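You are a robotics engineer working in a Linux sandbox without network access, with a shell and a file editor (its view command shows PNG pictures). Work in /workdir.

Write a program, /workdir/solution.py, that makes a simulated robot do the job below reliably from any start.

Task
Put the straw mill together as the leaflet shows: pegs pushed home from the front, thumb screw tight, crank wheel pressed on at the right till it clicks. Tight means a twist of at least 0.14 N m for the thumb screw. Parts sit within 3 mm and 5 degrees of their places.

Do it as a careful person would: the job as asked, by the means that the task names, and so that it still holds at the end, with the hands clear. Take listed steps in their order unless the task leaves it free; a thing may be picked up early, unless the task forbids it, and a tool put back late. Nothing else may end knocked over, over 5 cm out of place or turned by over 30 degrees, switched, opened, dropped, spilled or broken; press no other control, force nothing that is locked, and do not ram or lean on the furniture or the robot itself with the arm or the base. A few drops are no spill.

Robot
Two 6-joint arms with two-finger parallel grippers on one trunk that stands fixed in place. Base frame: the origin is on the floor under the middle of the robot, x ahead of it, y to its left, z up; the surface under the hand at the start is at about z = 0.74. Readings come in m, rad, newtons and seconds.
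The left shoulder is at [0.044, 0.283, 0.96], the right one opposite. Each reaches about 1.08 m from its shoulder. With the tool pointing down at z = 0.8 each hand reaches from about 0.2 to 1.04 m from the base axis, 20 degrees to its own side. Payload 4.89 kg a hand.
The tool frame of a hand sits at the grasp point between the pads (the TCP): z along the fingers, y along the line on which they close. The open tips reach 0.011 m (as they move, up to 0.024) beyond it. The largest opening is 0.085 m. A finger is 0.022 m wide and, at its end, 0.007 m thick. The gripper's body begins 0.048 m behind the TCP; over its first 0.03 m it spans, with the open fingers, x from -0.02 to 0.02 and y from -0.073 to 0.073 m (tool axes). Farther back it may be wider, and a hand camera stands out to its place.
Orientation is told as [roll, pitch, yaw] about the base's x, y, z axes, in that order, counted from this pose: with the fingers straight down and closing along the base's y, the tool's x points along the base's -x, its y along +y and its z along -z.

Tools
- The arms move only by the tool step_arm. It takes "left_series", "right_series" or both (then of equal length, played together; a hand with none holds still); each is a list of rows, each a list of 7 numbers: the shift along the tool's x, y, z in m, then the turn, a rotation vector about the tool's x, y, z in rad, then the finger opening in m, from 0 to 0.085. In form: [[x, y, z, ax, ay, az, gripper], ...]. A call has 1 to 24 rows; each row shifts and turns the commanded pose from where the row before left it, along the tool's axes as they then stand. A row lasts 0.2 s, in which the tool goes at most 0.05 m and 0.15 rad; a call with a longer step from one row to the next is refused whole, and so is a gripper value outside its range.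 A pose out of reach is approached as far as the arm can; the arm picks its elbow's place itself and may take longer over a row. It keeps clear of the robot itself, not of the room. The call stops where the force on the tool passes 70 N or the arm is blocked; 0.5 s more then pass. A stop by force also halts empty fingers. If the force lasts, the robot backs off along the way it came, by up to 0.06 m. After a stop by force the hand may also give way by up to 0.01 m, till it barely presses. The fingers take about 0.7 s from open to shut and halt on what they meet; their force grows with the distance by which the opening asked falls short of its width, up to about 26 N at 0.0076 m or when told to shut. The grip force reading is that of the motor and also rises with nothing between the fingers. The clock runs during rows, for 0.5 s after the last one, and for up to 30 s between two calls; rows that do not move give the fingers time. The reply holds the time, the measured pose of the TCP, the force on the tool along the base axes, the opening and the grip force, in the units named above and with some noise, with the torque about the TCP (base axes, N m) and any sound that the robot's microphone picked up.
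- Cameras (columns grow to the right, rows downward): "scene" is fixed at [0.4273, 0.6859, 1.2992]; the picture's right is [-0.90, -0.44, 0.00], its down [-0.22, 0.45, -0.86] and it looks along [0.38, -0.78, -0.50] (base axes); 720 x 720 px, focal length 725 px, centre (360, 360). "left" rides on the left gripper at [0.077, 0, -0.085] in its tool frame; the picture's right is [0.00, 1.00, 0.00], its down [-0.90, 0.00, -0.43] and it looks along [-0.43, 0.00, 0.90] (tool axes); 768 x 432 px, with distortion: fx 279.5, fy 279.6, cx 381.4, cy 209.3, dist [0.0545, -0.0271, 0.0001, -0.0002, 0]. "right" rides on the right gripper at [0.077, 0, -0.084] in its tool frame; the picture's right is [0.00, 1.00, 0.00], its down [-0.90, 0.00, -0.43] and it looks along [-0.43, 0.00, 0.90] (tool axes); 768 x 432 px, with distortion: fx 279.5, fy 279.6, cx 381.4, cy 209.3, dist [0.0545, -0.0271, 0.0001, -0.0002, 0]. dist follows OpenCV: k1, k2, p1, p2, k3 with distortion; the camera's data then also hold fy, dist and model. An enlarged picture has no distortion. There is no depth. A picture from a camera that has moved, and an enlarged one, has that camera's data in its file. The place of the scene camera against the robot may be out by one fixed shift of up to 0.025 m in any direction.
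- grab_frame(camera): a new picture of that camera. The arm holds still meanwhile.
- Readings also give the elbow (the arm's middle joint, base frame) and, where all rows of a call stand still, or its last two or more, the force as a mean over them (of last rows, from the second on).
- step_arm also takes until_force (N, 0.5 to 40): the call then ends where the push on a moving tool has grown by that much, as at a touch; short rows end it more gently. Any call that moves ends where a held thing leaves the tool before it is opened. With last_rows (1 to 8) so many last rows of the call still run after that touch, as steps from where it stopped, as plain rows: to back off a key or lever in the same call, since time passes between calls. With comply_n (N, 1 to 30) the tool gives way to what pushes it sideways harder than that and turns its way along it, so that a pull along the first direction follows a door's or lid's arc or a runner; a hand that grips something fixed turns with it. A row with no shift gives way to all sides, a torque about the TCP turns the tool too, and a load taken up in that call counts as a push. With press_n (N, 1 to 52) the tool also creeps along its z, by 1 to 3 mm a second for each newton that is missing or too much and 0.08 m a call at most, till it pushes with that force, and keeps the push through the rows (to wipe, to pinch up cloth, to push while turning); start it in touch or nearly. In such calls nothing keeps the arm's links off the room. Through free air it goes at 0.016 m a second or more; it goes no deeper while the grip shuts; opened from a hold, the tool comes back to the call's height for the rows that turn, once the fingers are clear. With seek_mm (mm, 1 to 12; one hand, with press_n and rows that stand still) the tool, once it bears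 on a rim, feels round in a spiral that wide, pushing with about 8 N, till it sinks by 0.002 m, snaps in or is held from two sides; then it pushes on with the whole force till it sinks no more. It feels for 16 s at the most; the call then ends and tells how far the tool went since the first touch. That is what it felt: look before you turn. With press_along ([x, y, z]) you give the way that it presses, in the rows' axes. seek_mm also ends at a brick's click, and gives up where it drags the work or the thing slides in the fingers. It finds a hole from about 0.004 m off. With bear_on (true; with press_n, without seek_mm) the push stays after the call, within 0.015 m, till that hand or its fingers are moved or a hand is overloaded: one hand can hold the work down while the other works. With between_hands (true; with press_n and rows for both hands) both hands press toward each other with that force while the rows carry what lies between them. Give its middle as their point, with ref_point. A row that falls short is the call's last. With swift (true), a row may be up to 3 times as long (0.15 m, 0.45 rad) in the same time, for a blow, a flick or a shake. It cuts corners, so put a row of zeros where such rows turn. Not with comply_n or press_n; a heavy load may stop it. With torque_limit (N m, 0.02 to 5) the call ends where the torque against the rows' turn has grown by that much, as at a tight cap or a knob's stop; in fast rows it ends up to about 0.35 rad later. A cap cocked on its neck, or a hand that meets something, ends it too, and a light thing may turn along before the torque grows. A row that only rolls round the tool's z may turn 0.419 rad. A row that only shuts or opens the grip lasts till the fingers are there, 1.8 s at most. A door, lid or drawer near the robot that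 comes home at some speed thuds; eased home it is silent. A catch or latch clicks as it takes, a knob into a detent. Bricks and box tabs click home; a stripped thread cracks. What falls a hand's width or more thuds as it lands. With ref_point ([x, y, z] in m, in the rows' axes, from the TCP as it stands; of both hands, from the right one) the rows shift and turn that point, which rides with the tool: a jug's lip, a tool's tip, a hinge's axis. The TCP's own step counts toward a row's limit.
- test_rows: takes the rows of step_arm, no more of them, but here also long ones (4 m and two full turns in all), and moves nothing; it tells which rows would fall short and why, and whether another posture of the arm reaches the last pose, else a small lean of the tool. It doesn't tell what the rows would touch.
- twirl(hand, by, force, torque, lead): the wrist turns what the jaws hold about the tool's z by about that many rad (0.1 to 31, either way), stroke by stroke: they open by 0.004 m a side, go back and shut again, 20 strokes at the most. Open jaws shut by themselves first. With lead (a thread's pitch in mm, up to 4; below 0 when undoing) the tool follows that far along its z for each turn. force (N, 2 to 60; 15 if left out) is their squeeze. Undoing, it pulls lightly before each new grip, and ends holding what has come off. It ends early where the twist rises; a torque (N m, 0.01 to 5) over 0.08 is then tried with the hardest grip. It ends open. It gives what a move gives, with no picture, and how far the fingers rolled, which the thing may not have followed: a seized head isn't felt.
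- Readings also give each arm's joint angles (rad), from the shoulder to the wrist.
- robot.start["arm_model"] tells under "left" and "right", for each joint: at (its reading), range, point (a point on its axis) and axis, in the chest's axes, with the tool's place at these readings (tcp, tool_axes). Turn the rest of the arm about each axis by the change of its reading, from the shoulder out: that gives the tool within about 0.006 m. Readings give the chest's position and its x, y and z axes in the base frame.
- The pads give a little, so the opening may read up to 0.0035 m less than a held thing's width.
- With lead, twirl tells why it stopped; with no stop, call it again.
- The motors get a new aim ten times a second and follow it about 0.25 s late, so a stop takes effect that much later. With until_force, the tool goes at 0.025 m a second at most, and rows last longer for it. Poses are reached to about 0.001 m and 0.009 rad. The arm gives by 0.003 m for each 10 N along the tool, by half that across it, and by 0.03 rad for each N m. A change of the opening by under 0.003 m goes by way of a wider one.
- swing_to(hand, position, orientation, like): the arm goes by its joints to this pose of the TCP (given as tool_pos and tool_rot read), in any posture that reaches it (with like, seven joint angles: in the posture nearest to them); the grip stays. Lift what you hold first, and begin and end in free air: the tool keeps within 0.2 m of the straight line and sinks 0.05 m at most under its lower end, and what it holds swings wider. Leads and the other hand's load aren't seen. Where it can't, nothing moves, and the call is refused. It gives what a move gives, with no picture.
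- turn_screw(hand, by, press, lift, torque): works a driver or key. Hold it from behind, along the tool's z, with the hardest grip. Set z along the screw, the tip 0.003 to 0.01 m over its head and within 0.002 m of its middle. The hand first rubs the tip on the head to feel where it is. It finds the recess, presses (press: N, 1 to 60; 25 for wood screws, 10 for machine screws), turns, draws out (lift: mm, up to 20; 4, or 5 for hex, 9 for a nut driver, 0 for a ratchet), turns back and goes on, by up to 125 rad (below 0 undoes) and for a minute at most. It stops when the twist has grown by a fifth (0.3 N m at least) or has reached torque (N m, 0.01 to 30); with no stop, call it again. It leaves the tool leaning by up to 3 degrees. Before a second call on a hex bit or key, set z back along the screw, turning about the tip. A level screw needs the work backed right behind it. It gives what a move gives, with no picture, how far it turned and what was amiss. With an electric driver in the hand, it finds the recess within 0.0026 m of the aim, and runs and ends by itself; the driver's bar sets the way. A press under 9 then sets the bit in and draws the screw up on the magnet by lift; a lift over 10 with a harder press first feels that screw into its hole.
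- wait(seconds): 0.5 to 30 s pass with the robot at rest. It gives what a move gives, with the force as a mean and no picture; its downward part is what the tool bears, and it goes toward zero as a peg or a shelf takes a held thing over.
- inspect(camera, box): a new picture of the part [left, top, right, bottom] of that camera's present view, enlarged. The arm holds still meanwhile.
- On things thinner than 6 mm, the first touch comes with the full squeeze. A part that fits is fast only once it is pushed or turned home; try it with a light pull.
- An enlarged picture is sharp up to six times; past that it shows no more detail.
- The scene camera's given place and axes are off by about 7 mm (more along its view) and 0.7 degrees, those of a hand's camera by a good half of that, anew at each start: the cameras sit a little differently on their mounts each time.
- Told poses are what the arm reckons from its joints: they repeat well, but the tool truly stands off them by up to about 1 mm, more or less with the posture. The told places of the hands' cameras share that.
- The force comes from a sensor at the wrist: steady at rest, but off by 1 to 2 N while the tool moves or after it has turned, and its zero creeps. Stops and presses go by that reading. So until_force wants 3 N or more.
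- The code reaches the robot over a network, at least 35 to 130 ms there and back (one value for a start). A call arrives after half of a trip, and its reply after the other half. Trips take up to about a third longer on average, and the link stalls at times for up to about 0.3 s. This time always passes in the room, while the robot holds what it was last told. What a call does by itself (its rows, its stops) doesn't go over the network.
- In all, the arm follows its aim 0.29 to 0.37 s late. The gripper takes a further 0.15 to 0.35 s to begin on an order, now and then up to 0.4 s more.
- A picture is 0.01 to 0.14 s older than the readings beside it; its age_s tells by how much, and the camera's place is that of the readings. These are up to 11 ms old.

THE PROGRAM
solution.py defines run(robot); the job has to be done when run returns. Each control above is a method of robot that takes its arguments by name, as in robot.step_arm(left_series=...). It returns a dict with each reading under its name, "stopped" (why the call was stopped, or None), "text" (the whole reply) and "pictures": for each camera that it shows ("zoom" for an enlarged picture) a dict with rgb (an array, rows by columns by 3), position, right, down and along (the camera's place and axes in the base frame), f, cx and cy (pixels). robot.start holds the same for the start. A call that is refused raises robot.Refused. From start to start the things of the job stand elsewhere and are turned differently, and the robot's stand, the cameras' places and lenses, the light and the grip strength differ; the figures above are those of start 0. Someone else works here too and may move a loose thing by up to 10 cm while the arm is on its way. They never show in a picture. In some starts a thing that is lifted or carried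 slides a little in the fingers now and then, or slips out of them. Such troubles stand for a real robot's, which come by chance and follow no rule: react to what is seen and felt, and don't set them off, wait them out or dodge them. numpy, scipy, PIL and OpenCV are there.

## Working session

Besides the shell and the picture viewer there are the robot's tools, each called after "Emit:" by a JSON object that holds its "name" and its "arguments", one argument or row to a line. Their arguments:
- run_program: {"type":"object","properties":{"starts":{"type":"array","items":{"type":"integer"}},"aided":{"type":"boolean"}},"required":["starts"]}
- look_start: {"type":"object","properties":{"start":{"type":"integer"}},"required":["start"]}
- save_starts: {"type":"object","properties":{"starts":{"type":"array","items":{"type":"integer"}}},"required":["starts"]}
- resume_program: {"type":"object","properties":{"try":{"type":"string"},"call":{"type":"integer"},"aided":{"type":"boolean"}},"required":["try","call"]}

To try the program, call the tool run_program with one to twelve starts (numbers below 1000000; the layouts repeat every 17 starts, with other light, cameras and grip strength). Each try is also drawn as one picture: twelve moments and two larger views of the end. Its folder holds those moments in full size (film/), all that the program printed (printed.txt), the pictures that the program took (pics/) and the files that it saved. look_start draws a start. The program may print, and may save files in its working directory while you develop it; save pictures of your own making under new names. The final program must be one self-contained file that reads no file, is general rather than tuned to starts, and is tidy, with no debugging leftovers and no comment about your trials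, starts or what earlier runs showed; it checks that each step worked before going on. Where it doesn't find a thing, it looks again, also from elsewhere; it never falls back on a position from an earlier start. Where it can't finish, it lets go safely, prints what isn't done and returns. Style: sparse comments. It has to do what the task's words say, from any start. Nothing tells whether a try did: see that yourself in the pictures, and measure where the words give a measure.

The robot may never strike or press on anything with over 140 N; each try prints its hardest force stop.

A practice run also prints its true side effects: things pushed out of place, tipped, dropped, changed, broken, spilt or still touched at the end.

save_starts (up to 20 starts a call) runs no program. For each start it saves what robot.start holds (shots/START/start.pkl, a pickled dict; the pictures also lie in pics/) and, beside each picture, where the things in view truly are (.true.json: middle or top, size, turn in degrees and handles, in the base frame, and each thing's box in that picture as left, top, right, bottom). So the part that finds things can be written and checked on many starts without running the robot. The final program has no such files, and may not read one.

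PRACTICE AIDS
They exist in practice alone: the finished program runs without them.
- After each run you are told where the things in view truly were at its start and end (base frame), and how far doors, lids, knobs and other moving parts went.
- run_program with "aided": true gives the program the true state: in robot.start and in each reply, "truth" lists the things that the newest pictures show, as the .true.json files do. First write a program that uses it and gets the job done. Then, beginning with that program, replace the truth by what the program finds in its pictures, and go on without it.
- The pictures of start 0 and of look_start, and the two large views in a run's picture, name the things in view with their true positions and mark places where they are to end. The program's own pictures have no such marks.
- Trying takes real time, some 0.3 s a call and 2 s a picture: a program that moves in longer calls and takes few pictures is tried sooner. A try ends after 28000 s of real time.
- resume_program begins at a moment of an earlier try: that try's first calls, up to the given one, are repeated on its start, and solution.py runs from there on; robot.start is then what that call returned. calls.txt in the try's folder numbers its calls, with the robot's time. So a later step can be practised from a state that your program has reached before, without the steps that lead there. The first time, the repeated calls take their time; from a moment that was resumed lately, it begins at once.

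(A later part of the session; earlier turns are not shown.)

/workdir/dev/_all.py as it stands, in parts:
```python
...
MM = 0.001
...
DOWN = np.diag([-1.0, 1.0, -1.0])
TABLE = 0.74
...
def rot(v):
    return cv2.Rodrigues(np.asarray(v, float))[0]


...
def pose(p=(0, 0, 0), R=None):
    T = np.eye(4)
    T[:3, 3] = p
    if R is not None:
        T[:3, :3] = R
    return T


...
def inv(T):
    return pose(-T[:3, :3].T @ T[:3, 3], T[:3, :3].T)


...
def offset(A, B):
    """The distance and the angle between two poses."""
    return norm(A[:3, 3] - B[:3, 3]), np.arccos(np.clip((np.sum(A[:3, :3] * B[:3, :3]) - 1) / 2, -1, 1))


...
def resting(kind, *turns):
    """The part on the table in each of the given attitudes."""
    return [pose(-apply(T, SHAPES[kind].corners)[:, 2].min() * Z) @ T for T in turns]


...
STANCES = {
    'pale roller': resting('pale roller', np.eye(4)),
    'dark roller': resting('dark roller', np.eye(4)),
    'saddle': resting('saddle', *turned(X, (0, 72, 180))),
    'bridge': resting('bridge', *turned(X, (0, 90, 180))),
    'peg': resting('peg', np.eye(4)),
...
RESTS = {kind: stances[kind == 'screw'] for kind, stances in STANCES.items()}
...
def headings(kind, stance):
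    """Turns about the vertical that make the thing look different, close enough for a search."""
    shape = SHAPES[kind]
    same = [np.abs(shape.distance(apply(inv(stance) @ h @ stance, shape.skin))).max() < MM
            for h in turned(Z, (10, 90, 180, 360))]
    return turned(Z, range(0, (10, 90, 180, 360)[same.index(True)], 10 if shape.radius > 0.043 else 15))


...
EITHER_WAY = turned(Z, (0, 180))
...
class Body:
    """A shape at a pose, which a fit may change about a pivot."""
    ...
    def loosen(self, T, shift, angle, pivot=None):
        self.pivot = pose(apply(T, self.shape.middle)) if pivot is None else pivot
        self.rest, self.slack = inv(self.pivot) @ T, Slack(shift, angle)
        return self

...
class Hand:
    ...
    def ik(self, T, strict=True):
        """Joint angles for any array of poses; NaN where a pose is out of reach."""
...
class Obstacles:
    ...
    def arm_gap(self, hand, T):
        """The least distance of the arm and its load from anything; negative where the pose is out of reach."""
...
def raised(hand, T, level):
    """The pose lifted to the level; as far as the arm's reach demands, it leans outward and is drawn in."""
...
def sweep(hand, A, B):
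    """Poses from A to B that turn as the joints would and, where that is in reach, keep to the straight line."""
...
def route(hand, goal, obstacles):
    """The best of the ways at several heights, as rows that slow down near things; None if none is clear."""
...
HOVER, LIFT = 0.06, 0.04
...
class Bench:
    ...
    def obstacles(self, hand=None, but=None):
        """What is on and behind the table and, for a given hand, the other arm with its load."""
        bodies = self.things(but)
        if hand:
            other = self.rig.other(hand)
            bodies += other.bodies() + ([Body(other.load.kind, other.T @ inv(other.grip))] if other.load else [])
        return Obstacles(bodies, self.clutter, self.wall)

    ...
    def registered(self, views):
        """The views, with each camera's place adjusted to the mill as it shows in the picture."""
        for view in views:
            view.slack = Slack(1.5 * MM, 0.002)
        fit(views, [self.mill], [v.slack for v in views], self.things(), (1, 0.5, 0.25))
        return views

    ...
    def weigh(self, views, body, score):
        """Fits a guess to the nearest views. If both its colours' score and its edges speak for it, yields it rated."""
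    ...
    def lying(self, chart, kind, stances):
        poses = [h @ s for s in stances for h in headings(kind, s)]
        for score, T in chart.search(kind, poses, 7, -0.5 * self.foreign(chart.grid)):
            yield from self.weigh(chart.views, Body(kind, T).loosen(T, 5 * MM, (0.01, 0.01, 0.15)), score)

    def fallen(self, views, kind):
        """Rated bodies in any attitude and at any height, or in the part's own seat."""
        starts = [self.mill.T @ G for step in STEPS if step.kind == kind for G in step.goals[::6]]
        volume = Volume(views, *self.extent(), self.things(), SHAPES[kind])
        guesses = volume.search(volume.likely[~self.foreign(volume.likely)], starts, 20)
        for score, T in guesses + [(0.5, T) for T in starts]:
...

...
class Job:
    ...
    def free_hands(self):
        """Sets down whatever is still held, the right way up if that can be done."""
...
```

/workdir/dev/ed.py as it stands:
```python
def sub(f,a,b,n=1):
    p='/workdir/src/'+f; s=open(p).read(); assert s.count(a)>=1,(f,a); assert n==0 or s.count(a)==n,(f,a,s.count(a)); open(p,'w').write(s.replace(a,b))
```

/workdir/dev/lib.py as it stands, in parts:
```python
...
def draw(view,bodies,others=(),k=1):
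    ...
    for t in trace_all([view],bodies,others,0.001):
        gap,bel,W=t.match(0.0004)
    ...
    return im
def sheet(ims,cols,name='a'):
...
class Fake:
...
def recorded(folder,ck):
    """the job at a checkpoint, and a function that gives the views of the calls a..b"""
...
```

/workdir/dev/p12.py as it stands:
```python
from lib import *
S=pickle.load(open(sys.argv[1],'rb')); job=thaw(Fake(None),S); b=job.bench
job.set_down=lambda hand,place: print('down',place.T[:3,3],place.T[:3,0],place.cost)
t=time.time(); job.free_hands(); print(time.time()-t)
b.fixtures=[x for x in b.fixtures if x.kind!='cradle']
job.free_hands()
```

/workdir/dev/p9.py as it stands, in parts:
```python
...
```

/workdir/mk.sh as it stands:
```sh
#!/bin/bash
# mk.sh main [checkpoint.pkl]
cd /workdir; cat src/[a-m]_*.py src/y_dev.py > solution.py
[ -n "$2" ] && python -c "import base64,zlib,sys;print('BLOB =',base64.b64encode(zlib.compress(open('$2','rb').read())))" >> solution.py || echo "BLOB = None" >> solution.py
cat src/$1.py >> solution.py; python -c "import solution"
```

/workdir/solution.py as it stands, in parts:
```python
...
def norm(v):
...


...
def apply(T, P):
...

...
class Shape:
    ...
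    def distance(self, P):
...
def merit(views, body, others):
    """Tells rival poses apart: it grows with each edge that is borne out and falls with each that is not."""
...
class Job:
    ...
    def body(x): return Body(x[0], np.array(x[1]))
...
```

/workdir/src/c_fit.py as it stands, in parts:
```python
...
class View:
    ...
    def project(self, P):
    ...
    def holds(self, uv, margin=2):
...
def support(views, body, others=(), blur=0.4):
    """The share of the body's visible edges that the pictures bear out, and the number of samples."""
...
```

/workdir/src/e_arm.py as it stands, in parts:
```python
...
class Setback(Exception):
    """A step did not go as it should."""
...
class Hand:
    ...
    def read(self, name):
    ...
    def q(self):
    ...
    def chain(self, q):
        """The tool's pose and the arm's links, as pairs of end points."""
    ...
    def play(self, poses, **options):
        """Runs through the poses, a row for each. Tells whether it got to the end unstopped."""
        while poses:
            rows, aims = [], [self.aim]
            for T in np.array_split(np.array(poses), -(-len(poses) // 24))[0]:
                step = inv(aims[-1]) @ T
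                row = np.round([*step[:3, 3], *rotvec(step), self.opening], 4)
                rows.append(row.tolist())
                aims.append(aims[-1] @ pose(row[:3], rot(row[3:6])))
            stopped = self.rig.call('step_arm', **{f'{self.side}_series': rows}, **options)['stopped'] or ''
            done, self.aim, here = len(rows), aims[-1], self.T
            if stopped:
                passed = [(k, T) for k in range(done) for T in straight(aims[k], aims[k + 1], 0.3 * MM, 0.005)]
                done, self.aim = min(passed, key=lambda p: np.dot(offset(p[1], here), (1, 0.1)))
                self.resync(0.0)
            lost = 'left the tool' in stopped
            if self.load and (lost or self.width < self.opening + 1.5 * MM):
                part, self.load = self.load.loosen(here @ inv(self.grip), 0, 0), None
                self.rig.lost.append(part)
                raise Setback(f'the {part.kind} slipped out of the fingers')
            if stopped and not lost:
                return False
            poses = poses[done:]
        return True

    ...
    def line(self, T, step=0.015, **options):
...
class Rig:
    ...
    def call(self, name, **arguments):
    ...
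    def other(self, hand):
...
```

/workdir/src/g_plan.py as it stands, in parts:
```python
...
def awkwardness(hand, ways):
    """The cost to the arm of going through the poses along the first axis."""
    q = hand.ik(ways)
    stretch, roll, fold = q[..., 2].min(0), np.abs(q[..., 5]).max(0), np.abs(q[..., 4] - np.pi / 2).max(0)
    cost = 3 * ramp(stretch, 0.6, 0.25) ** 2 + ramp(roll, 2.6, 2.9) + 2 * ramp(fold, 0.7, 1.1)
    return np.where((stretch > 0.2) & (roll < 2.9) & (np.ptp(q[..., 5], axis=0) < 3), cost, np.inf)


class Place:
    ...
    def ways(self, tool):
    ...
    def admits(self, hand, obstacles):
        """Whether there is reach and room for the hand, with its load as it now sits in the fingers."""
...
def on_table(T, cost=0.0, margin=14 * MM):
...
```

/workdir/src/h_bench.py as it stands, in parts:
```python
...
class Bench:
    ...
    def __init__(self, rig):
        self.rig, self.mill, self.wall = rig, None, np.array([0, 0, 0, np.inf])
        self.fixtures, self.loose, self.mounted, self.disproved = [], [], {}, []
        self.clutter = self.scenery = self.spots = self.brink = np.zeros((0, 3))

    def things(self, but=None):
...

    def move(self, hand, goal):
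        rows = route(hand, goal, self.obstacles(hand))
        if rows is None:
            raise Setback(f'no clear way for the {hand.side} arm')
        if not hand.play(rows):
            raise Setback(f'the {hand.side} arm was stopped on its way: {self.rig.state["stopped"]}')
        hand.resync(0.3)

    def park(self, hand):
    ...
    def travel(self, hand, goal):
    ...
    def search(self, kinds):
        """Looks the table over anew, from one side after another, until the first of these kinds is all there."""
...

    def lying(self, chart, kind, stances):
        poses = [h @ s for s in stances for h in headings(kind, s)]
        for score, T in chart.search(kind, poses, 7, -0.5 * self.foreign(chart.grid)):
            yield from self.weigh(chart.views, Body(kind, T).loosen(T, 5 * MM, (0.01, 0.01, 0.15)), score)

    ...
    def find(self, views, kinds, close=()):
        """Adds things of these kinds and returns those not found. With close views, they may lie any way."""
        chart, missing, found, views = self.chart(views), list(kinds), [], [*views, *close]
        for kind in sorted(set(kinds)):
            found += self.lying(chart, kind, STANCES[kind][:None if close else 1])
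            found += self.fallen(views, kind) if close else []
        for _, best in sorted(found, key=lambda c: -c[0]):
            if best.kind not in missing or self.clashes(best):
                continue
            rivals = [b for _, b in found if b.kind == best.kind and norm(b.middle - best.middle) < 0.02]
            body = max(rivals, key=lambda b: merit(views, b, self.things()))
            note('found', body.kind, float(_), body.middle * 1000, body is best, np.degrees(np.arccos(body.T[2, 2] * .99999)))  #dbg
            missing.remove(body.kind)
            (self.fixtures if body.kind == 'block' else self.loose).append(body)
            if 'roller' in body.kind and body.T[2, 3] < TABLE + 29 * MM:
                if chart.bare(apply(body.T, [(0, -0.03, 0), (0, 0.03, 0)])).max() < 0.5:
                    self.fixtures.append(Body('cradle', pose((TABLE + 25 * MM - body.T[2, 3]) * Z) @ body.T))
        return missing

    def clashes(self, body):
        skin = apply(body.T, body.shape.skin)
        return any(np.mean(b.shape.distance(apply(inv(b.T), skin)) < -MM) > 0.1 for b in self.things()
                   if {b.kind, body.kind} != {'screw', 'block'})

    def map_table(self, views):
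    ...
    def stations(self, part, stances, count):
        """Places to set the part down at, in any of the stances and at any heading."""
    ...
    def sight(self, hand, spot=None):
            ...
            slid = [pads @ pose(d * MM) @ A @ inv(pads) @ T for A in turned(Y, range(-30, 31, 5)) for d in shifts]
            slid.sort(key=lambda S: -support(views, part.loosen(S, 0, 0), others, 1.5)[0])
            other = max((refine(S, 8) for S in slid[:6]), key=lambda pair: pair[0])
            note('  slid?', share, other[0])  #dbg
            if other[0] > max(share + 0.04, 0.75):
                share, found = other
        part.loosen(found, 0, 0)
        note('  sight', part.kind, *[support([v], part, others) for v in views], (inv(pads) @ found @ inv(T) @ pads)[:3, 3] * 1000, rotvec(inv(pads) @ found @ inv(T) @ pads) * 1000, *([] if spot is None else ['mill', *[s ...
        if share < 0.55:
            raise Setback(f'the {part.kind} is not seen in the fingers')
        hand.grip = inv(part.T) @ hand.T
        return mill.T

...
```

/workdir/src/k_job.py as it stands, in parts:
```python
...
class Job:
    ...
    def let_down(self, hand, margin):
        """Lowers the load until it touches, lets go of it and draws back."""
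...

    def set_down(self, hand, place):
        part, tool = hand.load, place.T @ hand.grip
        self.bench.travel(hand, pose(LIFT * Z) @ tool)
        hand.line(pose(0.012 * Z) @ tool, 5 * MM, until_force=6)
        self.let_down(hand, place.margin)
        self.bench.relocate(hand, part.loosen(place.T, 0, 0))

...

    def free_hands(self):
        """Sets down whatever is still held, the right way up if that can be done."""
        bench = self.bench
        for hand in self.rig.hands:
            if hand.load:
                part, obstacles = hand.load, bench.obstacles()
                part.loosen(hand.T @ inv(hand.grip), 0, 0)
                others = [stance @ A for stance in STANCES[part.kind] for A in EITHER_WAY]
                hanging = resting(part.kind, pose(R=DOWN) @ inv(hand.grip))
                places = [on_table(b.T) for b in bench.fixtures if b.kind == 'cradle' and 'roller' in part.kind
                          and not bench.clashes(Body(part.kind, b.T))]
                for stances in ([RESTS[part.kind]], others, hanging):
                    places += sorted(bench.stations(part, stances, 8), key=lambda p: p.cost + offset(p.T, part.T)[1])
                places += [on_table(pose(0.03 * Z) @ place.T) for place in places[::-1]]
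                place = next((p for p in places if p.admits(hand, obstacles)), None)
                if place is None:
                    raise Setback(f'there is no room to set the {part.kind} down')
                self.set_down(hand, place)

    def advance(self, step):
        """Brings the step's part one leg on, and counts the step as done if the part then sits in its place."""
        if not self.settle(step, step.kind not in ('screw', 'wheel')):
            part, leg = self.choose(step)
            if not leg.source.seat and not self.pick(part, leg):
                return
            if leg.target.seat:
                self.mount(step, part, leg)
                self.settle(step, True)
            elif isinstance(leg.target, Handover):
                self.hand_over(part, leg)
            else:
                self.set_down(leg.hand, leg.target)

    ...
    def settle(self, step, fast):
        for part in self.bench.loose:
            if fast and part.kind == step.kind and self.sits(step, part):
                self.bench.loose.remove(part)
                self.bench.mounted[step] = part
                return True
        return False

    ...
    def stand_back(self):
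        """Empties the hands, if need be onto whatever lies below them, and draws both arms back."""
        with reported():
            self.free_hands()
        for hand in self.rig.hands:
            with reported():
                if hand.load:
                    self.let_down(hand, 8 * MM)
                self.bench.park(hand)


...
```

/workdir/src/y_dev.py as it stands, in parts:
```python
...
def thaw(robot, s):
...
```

```bash
cd /workdir/dev; cat > p13.py <<'E'
from lib import *
S=pickle.load(open(sys.argv[1],'rb')); job=thaw(Fake(None),S); b=job.bench
def sd(hand,place):
    goal=pose(LIFT*Z)@place.T@hand.grip; ob=b.obstacles(hand)
    print('down',place.T[:3,3],place.T[:3,0],place.cost, hand.q,hand.ik(hand.aim),hand.ik(goal),ob.arm_gap(hand,hand.aim),ob.arm_gap(hand,goal),route(hand,goal,ob) is not None)
    for rise in (0,.1):
        level=min(hand.aim[2,3],goal[2,3])+rise
        c=[hand.aim,raised(hand,hand.aim,level),raised(hand,goal,level),goal]
        for T in [T for A, B in zip(c, c[1:]) if not np.allclose(A, B) for T in sweep(hand, A, B)]: print(rise,T[:3,3],hand.ik(T,False),round(ob.arm_gap(hand,T),3))
job.set_down=sd
job.free_hands()
E
OMP_NUM_THREADS=1 python p13.py ../runs/032_start60/ck339.pkl; python - <<'E'
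import pickle
S=pickle.load(open('/workdir/runs/032_start60/ck339.pkl','rb')); print(S['arm_model']['right']['range'])
E
```

```text
down [0.49 0.35 0.74] [ 0.87 -0.5   0.  ] 1.5 [0.45 0.63 1.63 1.4  0.88 0.5 ] [0.45 0.63 1.63 1.4  0.88 0.49] [1.11 1.31 0.5  1.74 2.44 1.67] 0.04 0.04 False
0 [0.37 0.06 0.85] [0.51 0.67 1.53 1.39 0.96 0.58] 0.04
0 [0.38 0.08 0.85] [0.56 0.71 1.43 1.38 1.04 0.66] 0.04
0 [0.39 0.1  0.85] [0.61 0.75 1.33 1.37 1.12 0.74] 0.04
0 [0.39 0.12 0.85] [0.66 0.79 1.24 1.36 1.21 0.82] 0.04
0 [0.4  0.13 0.84] [0.71 0.83 1.15 1.36 1.3  0.89] 0.04
0 [0.41 0.15 0.84] [0.75 0.87 1.06 1.35 1.39 0.97] 0.04
0 [0.42 0.17 0.84] [0.8  0.91 0.98 1.35 1.48 1.04] 0.039
0 [0.43 0.19 0.83] [0.84 0.95 0.9  1.36 1.57 1.12] 0.036
0 [0.43 0.2  0.83] [0.88 0.99 0.83 1.37 1.67 1.19] 0.02
0 [0.44 0.22 0.83] [0.92 1.03 0.77 1.39 1.76 1.26] 0.008
0 [0.45 0.24 0.83] [0.95 1.07 0.72 1.41 1.86 1.33] 0.013
0 [0.46 0.26 0.82] [0.99 1.11 0.67 1.44 1.96 1.4 ] 0.015
0 [0.47 0.27 0.82] [1.02 1.14 0.64 1.48 2.05 1.46] 0.018
0 [0.47 0.29 0.82] [1.04 1.18 0.6  1.53 2.15 1.52] 0.024
0 [0.48 0.31 0.82] [1.07 1.22 0.57 1.59 2.25 1.58] 0.03
0 [0.49 0.33 0.81] [1.09 1.26 0.54 1.66 2.34 1.63] 0.037
0 [0.5  0.35 0.81] [1.11 1.31 0.5  1.74 2.44 1.67] 0.04
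0.1 [0.36 0.05 0.87] [0.45 0.6  1.62 1.36 0.88 0.49] 0.04
0.1 [0.36 0.05 0.89] [0.45 0.58 1.61 1.32 0.88 0.49] 0.04
0.1 [0.36 0.05 0.91] [0.45 0.55 1.59 1.28 0.88 0.49] 0.04
0.1 [0.37 0.06 0.91] [0.51 0.6  1.48 1.26 0.96 0.58] 0.04
0.1 [0.38 0.08 0.91] [0.56 0.64 1.38 1.25 1.04 0.66] 0.04
0.1 [0.39 0.1  0.91] [0.61 0.68 1.27 1.24 1.12 0.74] 0.04
0.1 [0.39 0.12 0.91] [0.66 0.73 1.17 1.23 1.21 0.82] 0.04
0.1 [0.4  0.13 0.91] [0.71 0.77 1.07 1.22 1.3  0.89] 0.04
0.1 [0.41 0.15 0.91] [0.75 0.82 0.97 1.21 1.39 0.97] 0.04
0.1 [0.42 0.17 0.91] [0.8  0.86 0.88 1.2  1.48 1.04] 0.04
0.1 [0.43 0.19 0.91] [0.84 0.91 0.79 1.2  1.57 1.12] 0.028
0.1 [0.43 0.2  0.91] [0.88 0.95 0.71 1.2  1.67 1.19] -0.001
0.1 [0.44 0.22 0.91] [0.92 0.99 0.64 1.21 1.76 1.26] -0.014
0.1 [0.45 0.24 0.91] [0.95 1.03 0.58 1.23 1.86 1.33] 0.001
0.1 [0.46 0.26 0.91] [0.99 1.06 0.53 1.26 1.96 1.4 ] -0.003
0.1 [0.47 0.27 0.91] [1.02 1.1  0.49 1.3  2.05 1.46] -0.01
0.1 [0.47 0.29 0.91] [1.04 1.13 0.46 1.35 2.15 1.52] 0.005
0.1 [0.48 0.31 0.91] [1.07 1.16 0.44 1.41 2.25 1.58] 0.028
0.1 [0.49 0.33 0.91] [1.09 1.19 0.43 1.48 2.34 1.63] 0.032
0.1 [0.5  0.35 0.91] [1.11 1.23 0.41 1.57 2.44 1.67] 0.032
0.1 [0.5  0.35 0.89] [1.11 1.24 0.44 1.61 2.44 1.67] 0.04
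0.1 [0.5  0.35 0.87] [1.11 1.25 0.46 1.64 2.44 1.67] 0.04
0.1 [0.5  0.35 0.85] [1.11 1.27 0.48 1.68 2.44 1.67] 0.04
0.1 [0.5  0.35 0.83] [1.11 1.29 0.49 1.71 2.44 1.67] 0.04
0.1 [0.5  0.35 0.81] [1.11 1.31 0.5  1.74 2.44 1.67] 0.04
[[-2.96706, 2.96706], [-1.65806, 1.95477], [0.0, 0.0], [0.03491, 2.86234], [-1.15192, 4.76475], [-2.96706, 2.96706], [-3.05433, 3.05433]]
```

```bash
cd /workdir/dev; python - <<'E'
from ed import sub
sub('e_arm.py','''            stopped = self.rig.call('step_arm', **{f'{self.side}_series': rows}, **options)['stopped'] or ''
''','''            reply = self.rig.call('step_arm', **{f'{self.side}_series': rows}, **options)
            stopped = reply['stopped'] or ('fell short' if 'out of reach' in reply['text'] else '')
''')
sub('h_bench.py','''    def move(self, hand, goal):
        rows''','''    def move(self, hand, goal):
        """After a surprise, and till the next part is in, the arms go slowly and stop at a touch."""
        rows''')
sub('h_bench.py','''        if not hand.play(rows):
            raise Setback(f'the {hand.side} arm was stopped on its way: {self.rig.state["stopped"]}')
''','''        if not (hand.play(rows, until_force=20) if self.wary else hand.play(rows)):
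            self.wary = True
            raise Setback(f'the {hand.side} arm was stopped on its way')
''')
sub('h_bench.py','''        self.rig, self.mill, self.wall = rig, None, np.array([0, 0, 0, np.inf])''','''        self.rig, self.mill, self.wall, self.wary = rig, None, np.array([0, 0, 0, np.inf]), False''')
sub('h_bench.py','''        if share < 0.55:
            raise''','''        if share < 0.55:
            self.wary = True
            raise''')
sub('k_job.py','''                self.bench.mounted[step] = part
''','''                self.bench.mounted[step], self.bench.wary = part, False
''')
sub('k_job.py','''        part, tool = hand.load, place.T @ hand.grip
        self.bench.travel(hand, pose(LIFT * Z) @ tool)
        hand.line(pose(0.012 * Z) @ tool, 5 * MM, until_force=6)
''','''        part = hand.load
        self.bench.travel(hand, self.above(hand, place))
        hand.line(pose(0.012 * Z) @ place.T @ hand.grip, 5 * MM, until_force=6)
''')
sub('k_job.py','''    def set_down(self, hand, place):
''','''    def above(self, hand, place):
        """Where to come down from; when in doubt, from high enough for a part that dangles."""
        tool = pose(LIFT * Z) @ place.T @ hand.grip
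        return raised(hand, tool, TABLE + LIFT + 2 * hand.load.shape.radius) if self.bench.wary else tool

    def set_down(self, hand, place):
''')
s=open('/workdir/src/k_job.py').read()
a=s.index('    def free_hands'); b=s.index('    def advance')
s=s[:a]+'''    def refuges(self, hand):
        """The places where the hand has room to leave its load, first those where it lies the right way up."""
        bench, part = self.bench, hand.load.loosen(hand.T @ inv(hand.grip), 0, 0)
        places = [on_table(b.T) for b in bench.fixtures
                  if b.kind == 'cradle' and 'roller' in part.kind and not bench.clashes(Body(part.kind, b.T))]
        others = [stance @ A for stance in STANCES[part.kind] for A in EITHER_WAY]
        for stances in [RESTS[part.kind]], others, resting(part.kind, pose(R=DOWN) @ inv(hand.grip)):
            places += sorted(bench.stations(part, stances, 8), key=lambda p: p.cost + sum(offset(p.T, part.T)))
        places += [on_table(pose(0.03 * Z) @ place.T) for place in places[::-1]]
        obstacles = bench.obstacles(hand)
        return (place for place in places if place.admits(hand, obstacles))

    def free_hands(self):
        for hand in self.rig.hands:
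            if hand.load:
                self.bench.park(self.rig.other(hand))
                places, obstacles = itertools.islice(self.refuges(hand), 40), self.bench.obstacles(hand)
                place = next((p for p in places if route(hand, self.above(hand, p), obstacles)), None)
                if place is None:
                    raise Setback(f'there is no room to set the {hand.load.kind} down')
                self.set_down(hand, place)

'''+s[b:]
s=s.replace("self.let_down(hand, 8 * MM)","self.let_down(hand, 0.025)")
open('/workdir/src/k_job.py','w').write(s)
sub('g_plan.py','''    return np.where((stretch > 0.2) & (roll < 2.9) & (np.ptp(q[..., 5], axis=0) < 3), cost, np.inf)''','''    ahead = (ways[..., 0, 3] - hand.length * ways[..., 0, 2]).min(0) - hand.shoulder[0]
    return np.where((stretch > 0.2) & (roll < 2.9) & (np.ptp(q[..., 5], axis=0) < 3) & (ahead > 0.16), cost, np.inf)''')
E
export OMP_NUM_THREADS=1; python p12.py ../runs/032_start60/ck339.pkl;  python p12.py ../runs/031_start56/ck103.pkl; python p9.py [9]; python p5.py lay/9.pkl 1 "saddle,bridge,front guide,thumb screw,crank wheel"; cat > w6.py <<'E'
from lib import *
import re
S=pickle.load(open('../runs/031_start94/ck191.pkl','rb')); job=thaw(Fake(None),S); H=job.rig.hands
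for d in ('032_start60','030_start145','025_start77'):
  out=[]
  for blk in open(f'../runs/{d}/replies.txt').read().split('\n\n['):
    qs=[np.delete(eval(re.search(s+r'_joint angles: (.*)',blk)[1]),2) for s in ('right','left')]
    L=[h.chain(q)[1] for h,q in zip(H,qs)]
    out.append((min(float(l[2,1,0]) for l in L)-.044,blk.split(']')[0]))
    if 'approached' in blk: print(blk[:4],L[0][2,1],qs[0],L[1][2,1],qs[1])
  print(d,min(out))
E
python w6.py
```

```text
down [0.35 0.17 0.74] [ 0.5  -0.87  0.  ] 1.5
0.2944636344909668
down [0.49 0.15 0.74] [ 0.87 -0.5   0.  ] 1.5
down [0.77 0.17 0.77] [-0.45 -0.89 -0.01] 0.0
0.7297697067260742
down [ 0.68 -0.06  0.76] [-0. -1.  0.] 1.5
9  r7.3 30/60[0.33 0.03 0.77] l1.6 20/20 knob 0 12s
saddle 1  r6.1 21 w10 HO [15. 21. 20.] [-17.   0.  34.] w12 phi93 [0.37 0.18 0.86] 3s
saddle 2  r9.7 40 w12 HO [-67.   0.  -3.] [-9.  0. 31.] w12 phi100 [0.37 0.18 0.87] 2s
bridge 1  l3.7 10 w18 HO [-3. 18.  9.] [28.  0. 29.] w32 phi92 [0.37 0.2  0.86] 1s
bridge 2  l6.6 20 w32 HO [ -7.   0. -10.] [-35.   0.  29.] w32 phi120 [0.37 0.2  0.87] 2s
thumb screw 1  l5.9 21 w31 l1.7 59 w31 8s
thumb screw 2  l5.3 20 w8 HO [ 5.  3. -7.] [ 0. 17. 41.] w31 phi90 [0.39 0.17 0.88] 0s
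thumb screw 3  l5.9 25 w31 2s
front guide 1  l1.5 42 w54 1s
front guide 2  r5.1 42 w54 HO [ 0. 13. -3.] [ -0. -10.  32.] w54 phi118 [0.33 0.16 0.87] 0s
front guide 3  r3.6 0 w60 HO [-21.   0.   8.] [ 0.  0. 24.] w54 phi90 [0.33 0.16 0.86] 0s
crank wheel 1  l3.9 31 w56 4s
crank wheel 2  r4.6 49 w56 HO [-12.   0.   8.] [ 0.  0. 23.] w56 phi100 [0.62 0.02 0.86] 3sTraceback (most recent call last):
  File "/workdir/dev/w6.py", line 7, in <module>
    qs=[np.delete(eval(re.search(s+r'_joint angles: (.*)',blk)[1]),2) for s in ('right','left')]
                       ~~~~~~~~~~~~~~~~~~~~~~~~~~~~~~~~~~~~~~~^^^
TypeError: 'NoneType' object is not subscriptable
```

```bash
cd /workdir/dev; sed -i 's/^    qs=\[np/    if "right_joint" not in blk: continue\n    qs=[np/' w6.py; OMP_NUM_THREADS=1 python w6.py; echo; sed -n '/DROP peg/,$p' ../runs/032_start58/log.txt | grep -v "^\[[0-9]*\]   " | cut -c1-150 | head -24; echo;  sed -n '/DROP screw/,/plan back/p' ../runs/032_start56/log.txt | grep -v "stroke\|refit [^s]\| top " | cut -c1-150
```

```text
240] [0.17 0.18 1.03] [ 1.18  0.74  1.76  3.25  2.27 -2.41] [0.62 0.39 1.01] [-0.19  0.45  1.8   1.21  1.41  0.09]
242] [0.17 0.18 1.03] [ 1.18  0.74  1.76  3.25  2.27 -2.41] [0.62 0.39 1.01] [-0.18  0.45  1.8   1.21  1.41  0.09]
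243] [0.17 0.18 1.03] [ 1.18  0.74  1.76  3.26  2.27 -2.41] [0.62 0.39 1.01] [-0.19  0.45  1.8   1.21  1.41  0.09]
283] [0.22 0.24 1.03] [ 1.14  0.86  1.51  3.12  2.14 -2.12] [0.5  0.42 1.32] [-0.31 -0.16  1.88  1.72  1.57 -0.31]
286] [0.22 0.24 1.03] [ 1.13  0.86  1.51  3.12  2.14 -2.12] [0.51 0.42 1.31] [-0.3  -0.12  1.86  1.69  1.57 -0.28]
289] [0.22 0.24 1.03] [ 1.13  0.86  1.51  3.12  2.14 -2.12] [0.66 0.33 1.02] [-0.07  0.53  1.63  1.16  1.72  0.28]
293] [0.22 0.24 1.03] [ 1.14  0.86  1.51  3.12  2.14 -2.12] [0.66 0.33 1.02] [-0.07  0.53  1.62  1.15  1.72  0.27]
294] [0.22 0.24 1.03] [ 1.14  0.86  1.51  3.12  2.14 -2.12] [0.65 0.34 1.06] [-0.09  0.46  1.66  1.21  1.7   0.21]
295] [0.22 0.24 1.03] [ 1.14  0.86  1.51  3.12  2.14 -2.12] [0.65 0.34 1.06] [-0.1   0.45  1.67  1.22  1.7   0.2 ]
032_start60 (0.05267661496856285, '337')
030_start145 (0.327303345839697, '19')
025_start77 (0.17977674420309042, '546')

[246] DROP peg [ 812.7 -279.2  946.3]
[246] SETBACK dropped for the test
[282] found peg 1.30 [ 816.3 -236.9  764.9] False 24.81
[282] found peg 1.29 [ 816.3 -236.9  764.9] False 24.81
[282] search 0 []
[282] plan left peg right 1.09 seat 0.00 [ -0.  -17.   21.2] 18.00 0.00
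[305] SETBACK no peg is seen
[341] found peg 1.35 [ 839.  -229.9  750.4] False 1.39
[341] search 0 []
[341] plan right peg right 0.48 seat 0.00 [ -0.  -17.   17.7] 18.00 0.00
[351] DROP peg [ 806.1 -239.5  928.2]
[351] SETBACK dropped for the test
[387] found peg 1.30 [ 774.4 -250.9  752.1] False 46.82
[387] search 0 []
[387] plan right peg left 7.94 [687.8  13.6 749. ] None [  8.3 -11.   23.7] 26.00 -20.00
[400] plan right peg right 0.48 seat 0.00 [ -0.  -17.   17.7] 18.00 0.00
[422] plan thumb screw right 0.61 seat 0.00 [ 0.   0.  55.4] 31.00 0.00
[425] SETBACK the screw is not where it was
[461] found screw 1.11 [ 933.4 -328.6  762.1] False 179.11
[461] search 0 []
[461] plan thumb screw right 4.73 HANDOVER  [ 0.   0.  -8.3] 7.60 0.00
[489] plan thumb screw right 1.88 seat 0.00 [ 0.  10.2 55.6] 31.00 0.00
[499] DROP screw [ 663.3 -117.2  862. ]
[499] SETBACK dropped for the test

[390] DROP screw [ 819.9 -391.1  975.8]
[390] SETBACK dropped for the test
[426] found screw 1.17 [ 820.  -391.1  761.4] False 0.61
[426] search 0 []
[426] plan thumb screw right 0.61 seat 0.00 [ 0.   0.  55.4] 31.00 0.00
[430]   refit screw (0.97 176) level [-0.5 -0.5 -0.  -0.3  3.1  4.2]
[433]   closed 31.50 44.10 [ 0.3 -0.6  0.5] [ 0.1 -0.3 -0.1]
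[435]   slid? 0.18 0.19
[435]   sight screw (0.18 165) [0.  0.4 0.1] [ 0.5 -0.2 -0. ]
[435] SETBACK the screw is not seen in the fingers
[436] SETBACK the screw slipped out of the fingers
[453]   refit screw (0.21 533) FREE [  -0.7    1.7   -0.1   49.3 -120.1    1. ]
[472] found screw 1.12 [ 850.6 -386.   750.3] False 69.55
[472] search 0 []
[472] plan thumb screw right 3.85 seat 0.00 [-7.8 13.5 51.1] 31.00 0.00
[476]   refit screw (0.90 194) level [-0.1 -0.2 -0.1  2.8  5.   3.6]
[479]   closed 31.30 44.20 [ 0.1 -0.2  0.1] [-0.2  0.5 -0.3]
[481]   sight screw (0.92 168) [-0.3  1.3  0.3] [ 0.7  3.4 -1.6]
[484]   sight screw (0.87 171) (0.99 84) [-0.4 -0.1  0.7] [ 2.4  2.4 -2.8] mill (0.94 126) (0.99 164) [ 0.1 -0.4  0.6]
[487]   sight screw (0.85 177) (0.96 83) [-0.2  0.2  0.1] [-0.1  3.8 -0.1] mill (0.96 126) (0.98 158) [-0.1 -0.3  0.5]
[488]   aim [ 0.1 -0.4 -1.8]
[489]   entered 3.74 [ 0.  -0.1 -1.7]
[490]   in [ 0.1  0.2 -0.1] [0.2 0.3 0.8] True thudthudthud
[496]   twist 0.06 [ 0.  -0.4  0.1]
[501]   twist -0.00 [ 0.2 -0.7  0.1]
[552]   twist 0.09 [ 0.8  1.7 -0.6]
[557]   twist 0.05 [ 1.   1.5 -0.9]
[584]   twist 0.32 [ 0.7  0.6 -0.5]
[589]   twist 0.47 [ 0.4  1.3 -0.3]
[594]   examine screw 0.90 319 [ -0.   -0.3 124.4] [-0.2  0.  -0. ]
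[594] plan back guide right 3.88 seat 0.00 [ 0.  0. 33.] 54.00 0.00
```

```bash
cd /workdir/dev; python - <<'E'
from ed import sub
sub('g_plan.py','''    ahead = (ways[..., 0, 3] - hand.length * ways[..., 0, 2]).min(0) - hand.shoulder[0]
''','''    wrists = ways[..., :2, 3] - hand.length * ways[..., :2, 2]
    apart = norm(wrists - hand.rig.other(hand).shoulder[:2]).min(0)
''')
sub('g_plan.py','(ahead > 0.16)','(apart > 0.3)')
sub('h_bench.py','''        skin = apply(body.T, body.shape.skin)
        return any(np.mean(b.shape.distance(apply(inv(b.T), skin)) < -MM) > 0.1 for b in self.things()
                   if {b.kind, body.kind} != {'screw', 'block'})
''','''        """Whether the body cuts into a known thing, or is its double."""
        skin = apply(body.T, body.shape.skin)
        others = [b for b in self.things() if {b.kind, body.kind} != {'screw', 'block'}]
        gaps = (b.shape.distance(apply(inv(b.T), skin)) for b in others)
        return any(np.mean(gap < -MM) > 0.1 or np.mean(gap < MM) > 0.7 for gap in gaps)
''')
sub('h_bench.py','''            body = max(rivals, key=lambda b: merit(views, b, self.things()))''','''            body = max((b for b in rivals if not self.clashes(b)), key=lambda b: merit(views, b, self.things()))''')
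E
cd ..; ./mk.sh probe5 runs/032_start60/ck190.pkl; cp solution.py /tmp/s60.py;  ./mk.sh probe5 runs/032_start94/ck143.pkl; grep -n "^ *14[1-4]\b" runs/032_start94/calls.txt | cut -c1-100
```

```text
141:141 340.0 s step_arm
142:142 342.2 s step_arm
143:143 344.1 s step_arm
144:144 346.7 s step_arm
```

Emit:
{"name": "resume_program", "arguments": {
  "try": "032_start94",
  "call": 143,
  "aided": true
}}

```text
start 94: the program ran to its end; ended at 1651 s after 543 calls; force stops 0; side effects: none; picture: runs/033_start94/film.png
truly, at the start (base frame, m): long pale roller middle [0.526, 0.131, 0.765], turned -171.0 degrees; short dark roller middle [0.511, 0.21, 0.765], turned 180.0 degrees; brass saddle middle [0.667, 0.291, 0.753], turned -179.0 degrees; beech bridge middle [0.927, 0.274, 0.749], turned -19.0 degrees; locking peg middle [0.857, 0.173, 0.749], turned -16.0 degrees; straw guide middle [0.615, 0.018, 0.75], turned -146.0 degrees; locking peg middle [0.789, 0.017, 0.749], turned 176.0 degrees; straw guide middle [0.492, 0.035, 0.75], turned 107.0 degrees; thumb screw middle [0.966, 0.19, 0.762], turned -88.0 degrees; crank wheel middle [0.924, 0.019, 0.76], turned 36.0 degrees; roller rest middle [0.514, 0.17, 0.745], turned 4.0 degrees; straw mill leaflet middle [0.858, 0.498, 0.873], turned -6.0 degrees
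truly, at the end (base frame, m): long pale roller middle [0.739, 0.19, 0.792], turned 90.0 degrees; short dark roller middle [0.729, 0.189, 0.831], turned 90.0 degrees; brass saddle middle [0.73, 0.19, 0.85], turned 180.0 degrees; beech bridge middle [0.73, 0.19, 0.878], turned 0.0 degrees; locking peg middle [0.785, 0.18, 0.878], turned 0.0 degrees; straw guide middle [0.73, 0.246, 0.804], turned -180.0 degrees; locking peg middle [0.675, 0.18, 0.878], turned 0.0 degrees; straw guide middle [0.73, 0.134, 0.804], turned 180.0 degrees; thumb screw middle [0.73, 0.19, 0.886], turned -77.0 degrees; crank wheel middle [0.819, 0.19, 0.792], turned 90.0 degrees; roller rest middle [0.514, 0.171, 0.745], turned 4.0 degrees; straw mill leaflet middle [0.858, 0.498, 0.873], turned -6.0 degrees
saddle: the saddle is not where it was
saddle: the saddle is not where it was
```

```bash
cd /workdir; sed -n '1,/plan bridge/p' runs/033_start94/log.txt | grep -v "refit [^s]\|refit screw\| top " | cut -c1-170; cp /tmp/s60.py solution.py
```

```text
[180] found saddle 0.94 [666.8 293.8 764.5] False 161.80
[180] search 0 []
[180] plan saddle right 9.81 HANDOVER  [66.8  0.  -3. ] 11.60 0.00
[184]   refit saddle (0.58 222) FREE [  -0.    -1.6    3.1 -103.8  -44.4   -1.3]
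[184] SETBACK the saddle is not where it was
[220] search 0 ['saddle']
[257] found saddle 0.77 [666.6 294.5 763.3] False 161.06
[257] search 50 []
[257] plan saddle right 9.89 HANDOVER  [64.1  0.  -4.8] 11.60 0.00
[261]   refit saddle (0.62 240) FREE [  1.1  -2.2   1.8 -97.   49.9  28.9]
[261] SETBACK the saddle is not where it was
[297] search 0 ['saddle']
[334] found saddle 0.92 [666.5 294.2 751.4] True 0.42
[334] search 50 []
[334] plan saddle left 2.04 seat 0.00 [ 0.   0.  44.8] 11.60 0.00
[337]   refit saddle (0.97 199) level [-0.1 -0.  -0.1  0.8  2.8 -3.9]
[340]   closed 12.00 41.80 [ 0.3 -0.4  0.5] [-0.3 -0.1  0.2]
[342]   sight saddle (0.99 150) [-0.4  1.4 -0.3] [ 0.9 -0.3  3. ]
[345]   sight saddle (0.97 150) (0.78 182) [-0.5 -0.   0.8] [ 3.4 -0.4 -3.7] mill (0.97 706) (0.99 391) [ 0.2 -0.3  0.3]
[348]   sight saddle (0.95 151) (0.88 175) [ 0.4 -0.1 -0.9] [5.4 0.5 0.5] mill (0.95 669) (0.98 460) [ 0.1 -0.1  0.6]
[349]   aim [ 0.   0.3 -1.4]
[350]   entered 3.74 [ 0.2 -0.3 -2.6]
[351]   in [-0.6 -0.2 -0.7] [-0.2  0.5  0.5] True 
[355]   examine saddle 0.97 360 [ 0.5  0.1 97.5] [-1.   0.2 -0.1]
[355] plan bridge left 0.47 seat 0.00 [ 0.   0.  25.8] 32.00 0.00
```

Emit:
{"name": "resume_program", "arguments": {
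  "try": "032_start60",
  "call": 190,
  "aided": true
}}

```text
start 60: the program ran to its end; ended at 1329 s after 380 calls; force stops 0; side effects: none; picture: runs/034_start60/film.png
truly, at the start (base frame, m): long pale roller middle [0.526, 0.131, 0.765], turned -171.0 degrees; short dark roller middle [0.511, 0.21, 0.765], turned 180.0 degrees; brass saddle middle [0.667, 0.291, 0.753], turned -179.0 degrees; beech bridge middle [0.927, 0.274, 0.749], turned -19.0 degrees; locking peg middle [0.857, 0.173, 0.749], turned -16.0 degrees; straw guide middle [0.615, 0.018, 0.75], turned -146.0 degrees; locking peg middle [0.789, 0.017, 0.749], turned 176.0 degrees; straw guide middle [0.492, 0.035, 0.75], turned 107.0 degrees; thumb screw middle [0.966, 0.19, 0.762], turned -88.0 degrees; crank wheel middle [0.924, 0.019, 0.76], turned 36.0 degrees; roller rest middle [0.514, 0.17, 0.745], turned 4.0 degrees
truly, at the end (base frame, m): long pale roller middle [0.738, 0.19, 0.792], turned 90.0 degrees; short dark roller middle [0.729, 0.19, 0.832], turned 90.0 degrees; brass saddle middle [0.729, 0.19, 0.85], turned 0.0 degrees; beech bridge middle [0.73, 0.19, 0.878], turned 0.0 degrees; locking peg middle [0.784, 0.18, 0.878], turned 0.0 degrees; straw guide middle [0.73, 0.246, 0.804], turned 180.0 degrees; locking peg middle [0.674, 0.18, 0.878], turned 0.0 degrees; straw guide middle [0.73, 0.134, 0.804], turned 180.0 degrees; thumb screw middle [0.73, 0.19, 0.886], turned -79.0 degrees; crank wheel middle [0.818, 0.19, 0.792], turned -90.0 degrees; roller rest middle [0.514, 0.17, 0.745], turned 3.0 degrees; straw mill leaflet middle [0.858, 0.498, 0.873], turned -6.0 degrees
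```

```bash
cd /workdir/dev; grep "found saddle" ../runs/032_start94/log.txt | head -1; sed -n '/^def support/,$p' ../src/c_fit.py; cat > d7.py <<'E'
from lib import *
job,V=recorded('032_start94',143); b=job.bench
views=V(144,161); close=V(162,180); b.registered(close); print(len(views),len(close))
chart=b.chart(views); allv=[*views,*close]
F=[('lying',*x) for x in b.lying(chart,'saddle',STANCES['saddle'])]+[('fallen',*x) for x in b.fallen(allv,'saddle')]
for w,s,x in F: print(w,round(s,2),x.middle*1000,np.degrees(np.arccos(x.T[2,2]*.99999)).round(),b.clashes(x),support(allv,x,b.things()),merit(allv,x,b.things()))
T=pose((.667,.2935,.74),rot(Z*np.radians(-179))); t=Body('saddle',T).loosen(T,5*MM,(0.01,0.01,.15)); print([(s,x.middle) for s,x in b.weigh(views,t,.5)],t.middle,b.clashes(t),support(allv,t,b.things()),merit(allv,t,b.things()))
poses=[h @ s for s in STANCES['saddle'] for h in headings('saddle', s)]
for s,T in chart.search('saddle',poses,7): print(round(s,2),T[:3,3],T[2,2])
ims=[]
for v in allv:
    uv=v.project(t.middle)
    if v.holds(uv,20):
        im=draw(v,[t],b.things()); im=cv2.copyMakeBorder(im,100,100,100,100,0); u,w=uv.astype(int)+100; ims.append(cv2.resize(im[w-100:w+100,u-100:u+100],(300,300)))
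sheet(ims,5)
E
OMP_NUM_THREADS=1 python d7.py
```

```text
[44] found saddle 1.12 [666.9 292.  751.4] True 0.32
def support(views, body, others=(), blur=0.4):
    """The share of the body's visible edges that the pictures bear out, and the number of samples."""
    traces = trace_all(views, [body], others, 3 * blur * MM)
    if not traces:
        return 0.0, 0
    belief = np.concatenate([t.match(blur * MM)[1] for t in traces])
    weight = np.concatenate([t.weight for t in traces])
    return float(np.minimum(2 * belief, 1) @ weight / weight.sum()), len(weight)



def merit(views, body, others):
    """Tells rival poses apart: it grows with each edge that is borne out and falls with each that is not."""
    share, samples = support(views, body, others, 0.25)
    return (share - 0.6) * samples
8 9
fallen 0.92 [666.57 294.12 764.21] 162.0 False (0.6075866257985955, 3505) 22.560985195620297
fallen 0.81 [666.81 293.83 764.41] 161.0 False (0.5980413160484301, 3435) -9.706732707775984
[(1.048052675138825, array([0.67, 0.29, 0.75]))] [0.67 0.29 0.75] False (0.9317634532838747, 3394) 1124.7142391371913
0.64 [0.66 0.3  0.77] -1.0
0.62 [0.67 0.28 0.75] 0.30901699437494745
0.57 [0.69 0.3  0.77] -1.0
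0.51 [0.67 0.32 0.75] 0.30901699437494745
0.46 [0.63 0.3  0.77] -1.0
0.43 [0.71 0.3  0.77] -1.0
0.4 [0.64 0.28 0.75] 0.30901699437494745
```

View /workdir/views/a.png

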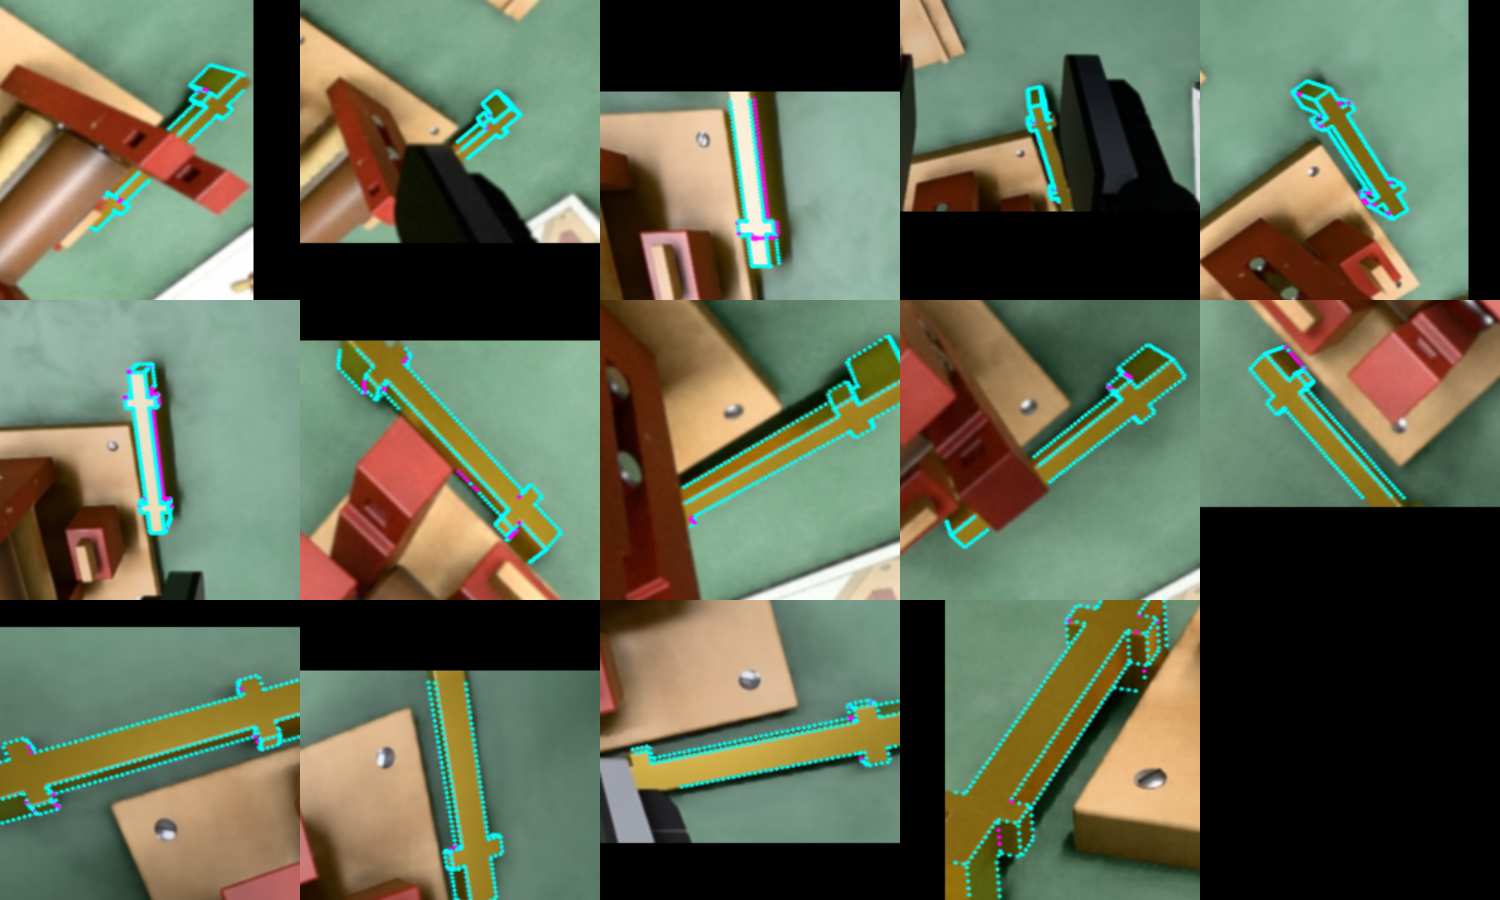

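```bash
cd /workdir/dev; python - <<'E'
from ed import sub
sub('h_bench.py','''    def lying(self, chart, kind, stances):
        poses = [h @ s for s in stances for h in headings(kind, s)]
''','''    def lying(self, chart, kind, stance):
        poses = [h @ stance for h in headings(kind, stance)]
''')
sub('h_bench.py','''            found += self.lying(chart, kind, STANCES[kind][:None if close else 1])
''','''            for stance in STANCES[kind][:None if close else 1]:
                found += self.lying(chart, kind, stance)
''')
E
sed -i "s/b.lying(chart,'saddle',STANCES\['saddle'\])\]/[y for s in STANCES['saddle'] for y in b.lying(chart,'saddle',s)]]/" d7.py; OMP_NUM_THREADS=1 python d7.py | head -8; cat d2.py d6.py;  sed -n '1,/plan bridge/p' ../runs/034_start60/log.txt | grep -v "refit [^s]\|refit screw\| top " | cut -c1-150
```

```text
8 9
lying 1.06 [666.38 294.14 752.04] 1.0 False (0.9308505455310909, 3395) 1121.9377559377817
fallen 0.92 [666.57 294.12 764.21] 162.0 False (0.6075866257985955, 3505) 22.560985195620297
fallen 0.81 [666.81 293.83 764.41] 161.0 False (0.5980413160484301, 3435) -9.706732707775984
[(1.048052675138825, array([0.67, 0.29, 0.75]))] [0.67 0.29 0.75] False (0.9317634532838747, 3394) 1124.7142391371913
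0.64 [0.66 0.3  0.77] -1.0
0.62 [0.67 0.28 0.75] 0.30901699437494745
0.57 [0.69 0.3  0.77] -1.0
from lib import *
import lib
lib.note=lambda *a:None
for name,kind,held,job,wide,close,scene,tr in drops(sys.argv[1]):
    if len(sys.argv)>2 and name not in sys.argv[2]: continue
    b=job.bench; t=time.time(); miss=b.find(wide,[kind],b.registered(close)); x=b.loose[-1]
    txt=''
    if not miss:
        b.map_table(wide)
        b.loose=[p for p in b.loose if p is x or p.kind!=kind]
        try:
            part,leg=job.choose([s for s in job.undone() if s.kind==kind][0]); txt=f"{leg.hand.side} {leg.cost:.1f} {'seat' if leg.target.seat else 'hand' if isinstance(leg.target,Handover) else 'table'}"
        except Setback as e: txt='NO PLAN'
    print(name,kind,[q['tilt'] for q in tr],f'{time.time()-t:.0f}s',miss or f"err {min([norm(x.middle-q['centre']) for q in tr],default=9)*1000:.0f} @{np.degrees(np.arccos(x.T[2,2]*.99999)):.0f}",apply(inv(b.mill.T),x.middle).round(3)*1000,'rest' if b.at_rest(x) is not None else 'free',txt,flush=True)
from lib import *
folder,ck,m,e,kind=eval(sys.argv[1])
job,views=recorded(folder,ck); b=job.bench
wide,close=views(ck+1,m),b.registered(views(m+1,e))
print(b.find(wide,[kind],close)); b.map_table(wide)
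try: job.choose(job.undone()[0])
except Setback as e: print(e)
[227] found saddle 1.25 [664.6 338.6 752.4] False 178.45
[227] search 0 []
[227] plan saddle left 7.24 HANDOVER  [-16.2   0.   -3.4] 11.60 0.00
[230]   refit saddle (1.00 293) level [ 0.2 -0.2 -0.2  6.3 -0.9  3.5]
[233]   closed 11.90 35.90 [-0.3  0.2 -0.1] [-0.1 -0.2 -0.3]
[235]   sight saddle (0.99 158) [-0.   0.7 -0.5] [ 1.8 -3.1  1. ]
[237]   sight saddle (0.96 165) [-0.8 -0.4  0.1] [-6.2 -1.   0.4]
[240]   examine saddle 0.99 170 [-391.8 -155.1  135.8] [-0.3  0.6 -1.2]
[243]   closed 11.90 36.00 [-0.4 -2.3  0.1] [ 0.4 -0.2 -0.4]
[247]   sight saddle (0.95 72) [-0.1  0.3  0.1] [ 2.1 -0.7 -0.1]
[250]   down -0.38 [ 0.  -0.6  0.7] stopped in row 10 (right hand): the force on the tool changed by as much as was asked; the commanded pose now lies
[253]   refit saddle (1.00 124) level [-0.7 -0.2  0.2  0.6 -1.5  6. ]
[253] plan saddle left 1.69 seat 0.00 [ 0.   0.  41.8] 11.60 0.00
[257]   refit saddle (0.99 202) level [-0.5  0.5 -0.3  2.1  0.1 -1.8]
[260]   closed 11.90 35.80 [-0.3 -0.1  0.4] [ 0.2 -0.4 -0.2]
[262]   sight saddle (0.99 163) [-0.3 -1.  -0.3] [-0.1 -1.6  7.5]
[265]   sight saddle (0.93 153) (0.94 217) [ 0.1  1.  -0.4] [-4.5 -2.3 -6.3] mill (0.94 681) (0.99 366) [-0.2 -0.1  0.4]
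[268]   sight saddle (0.91 146) (0.92 214) [-0.   0.2 -0.1] [-4.9 -0.7 -0.7] mill (0.95 663) (0.99 399) [-0.4 -0.1  0.5]
[269]   aim [ 0.2 -0.2 -1.3]
[270]   entered 3.61 [ 0.2  0.1 -2.1]
[271]   in [ 0.1  0.1 -0.7] [-0.4 -0.5 -2. ] True 
[275]   examine saddle 0.95 276 [-0.1 -0.8 97.5] [-0.5  0.  -0. ]
[275] plan bridge left 0.47 seat 0.00 [ 0.   0.  25.8] 32.00 0.00
```

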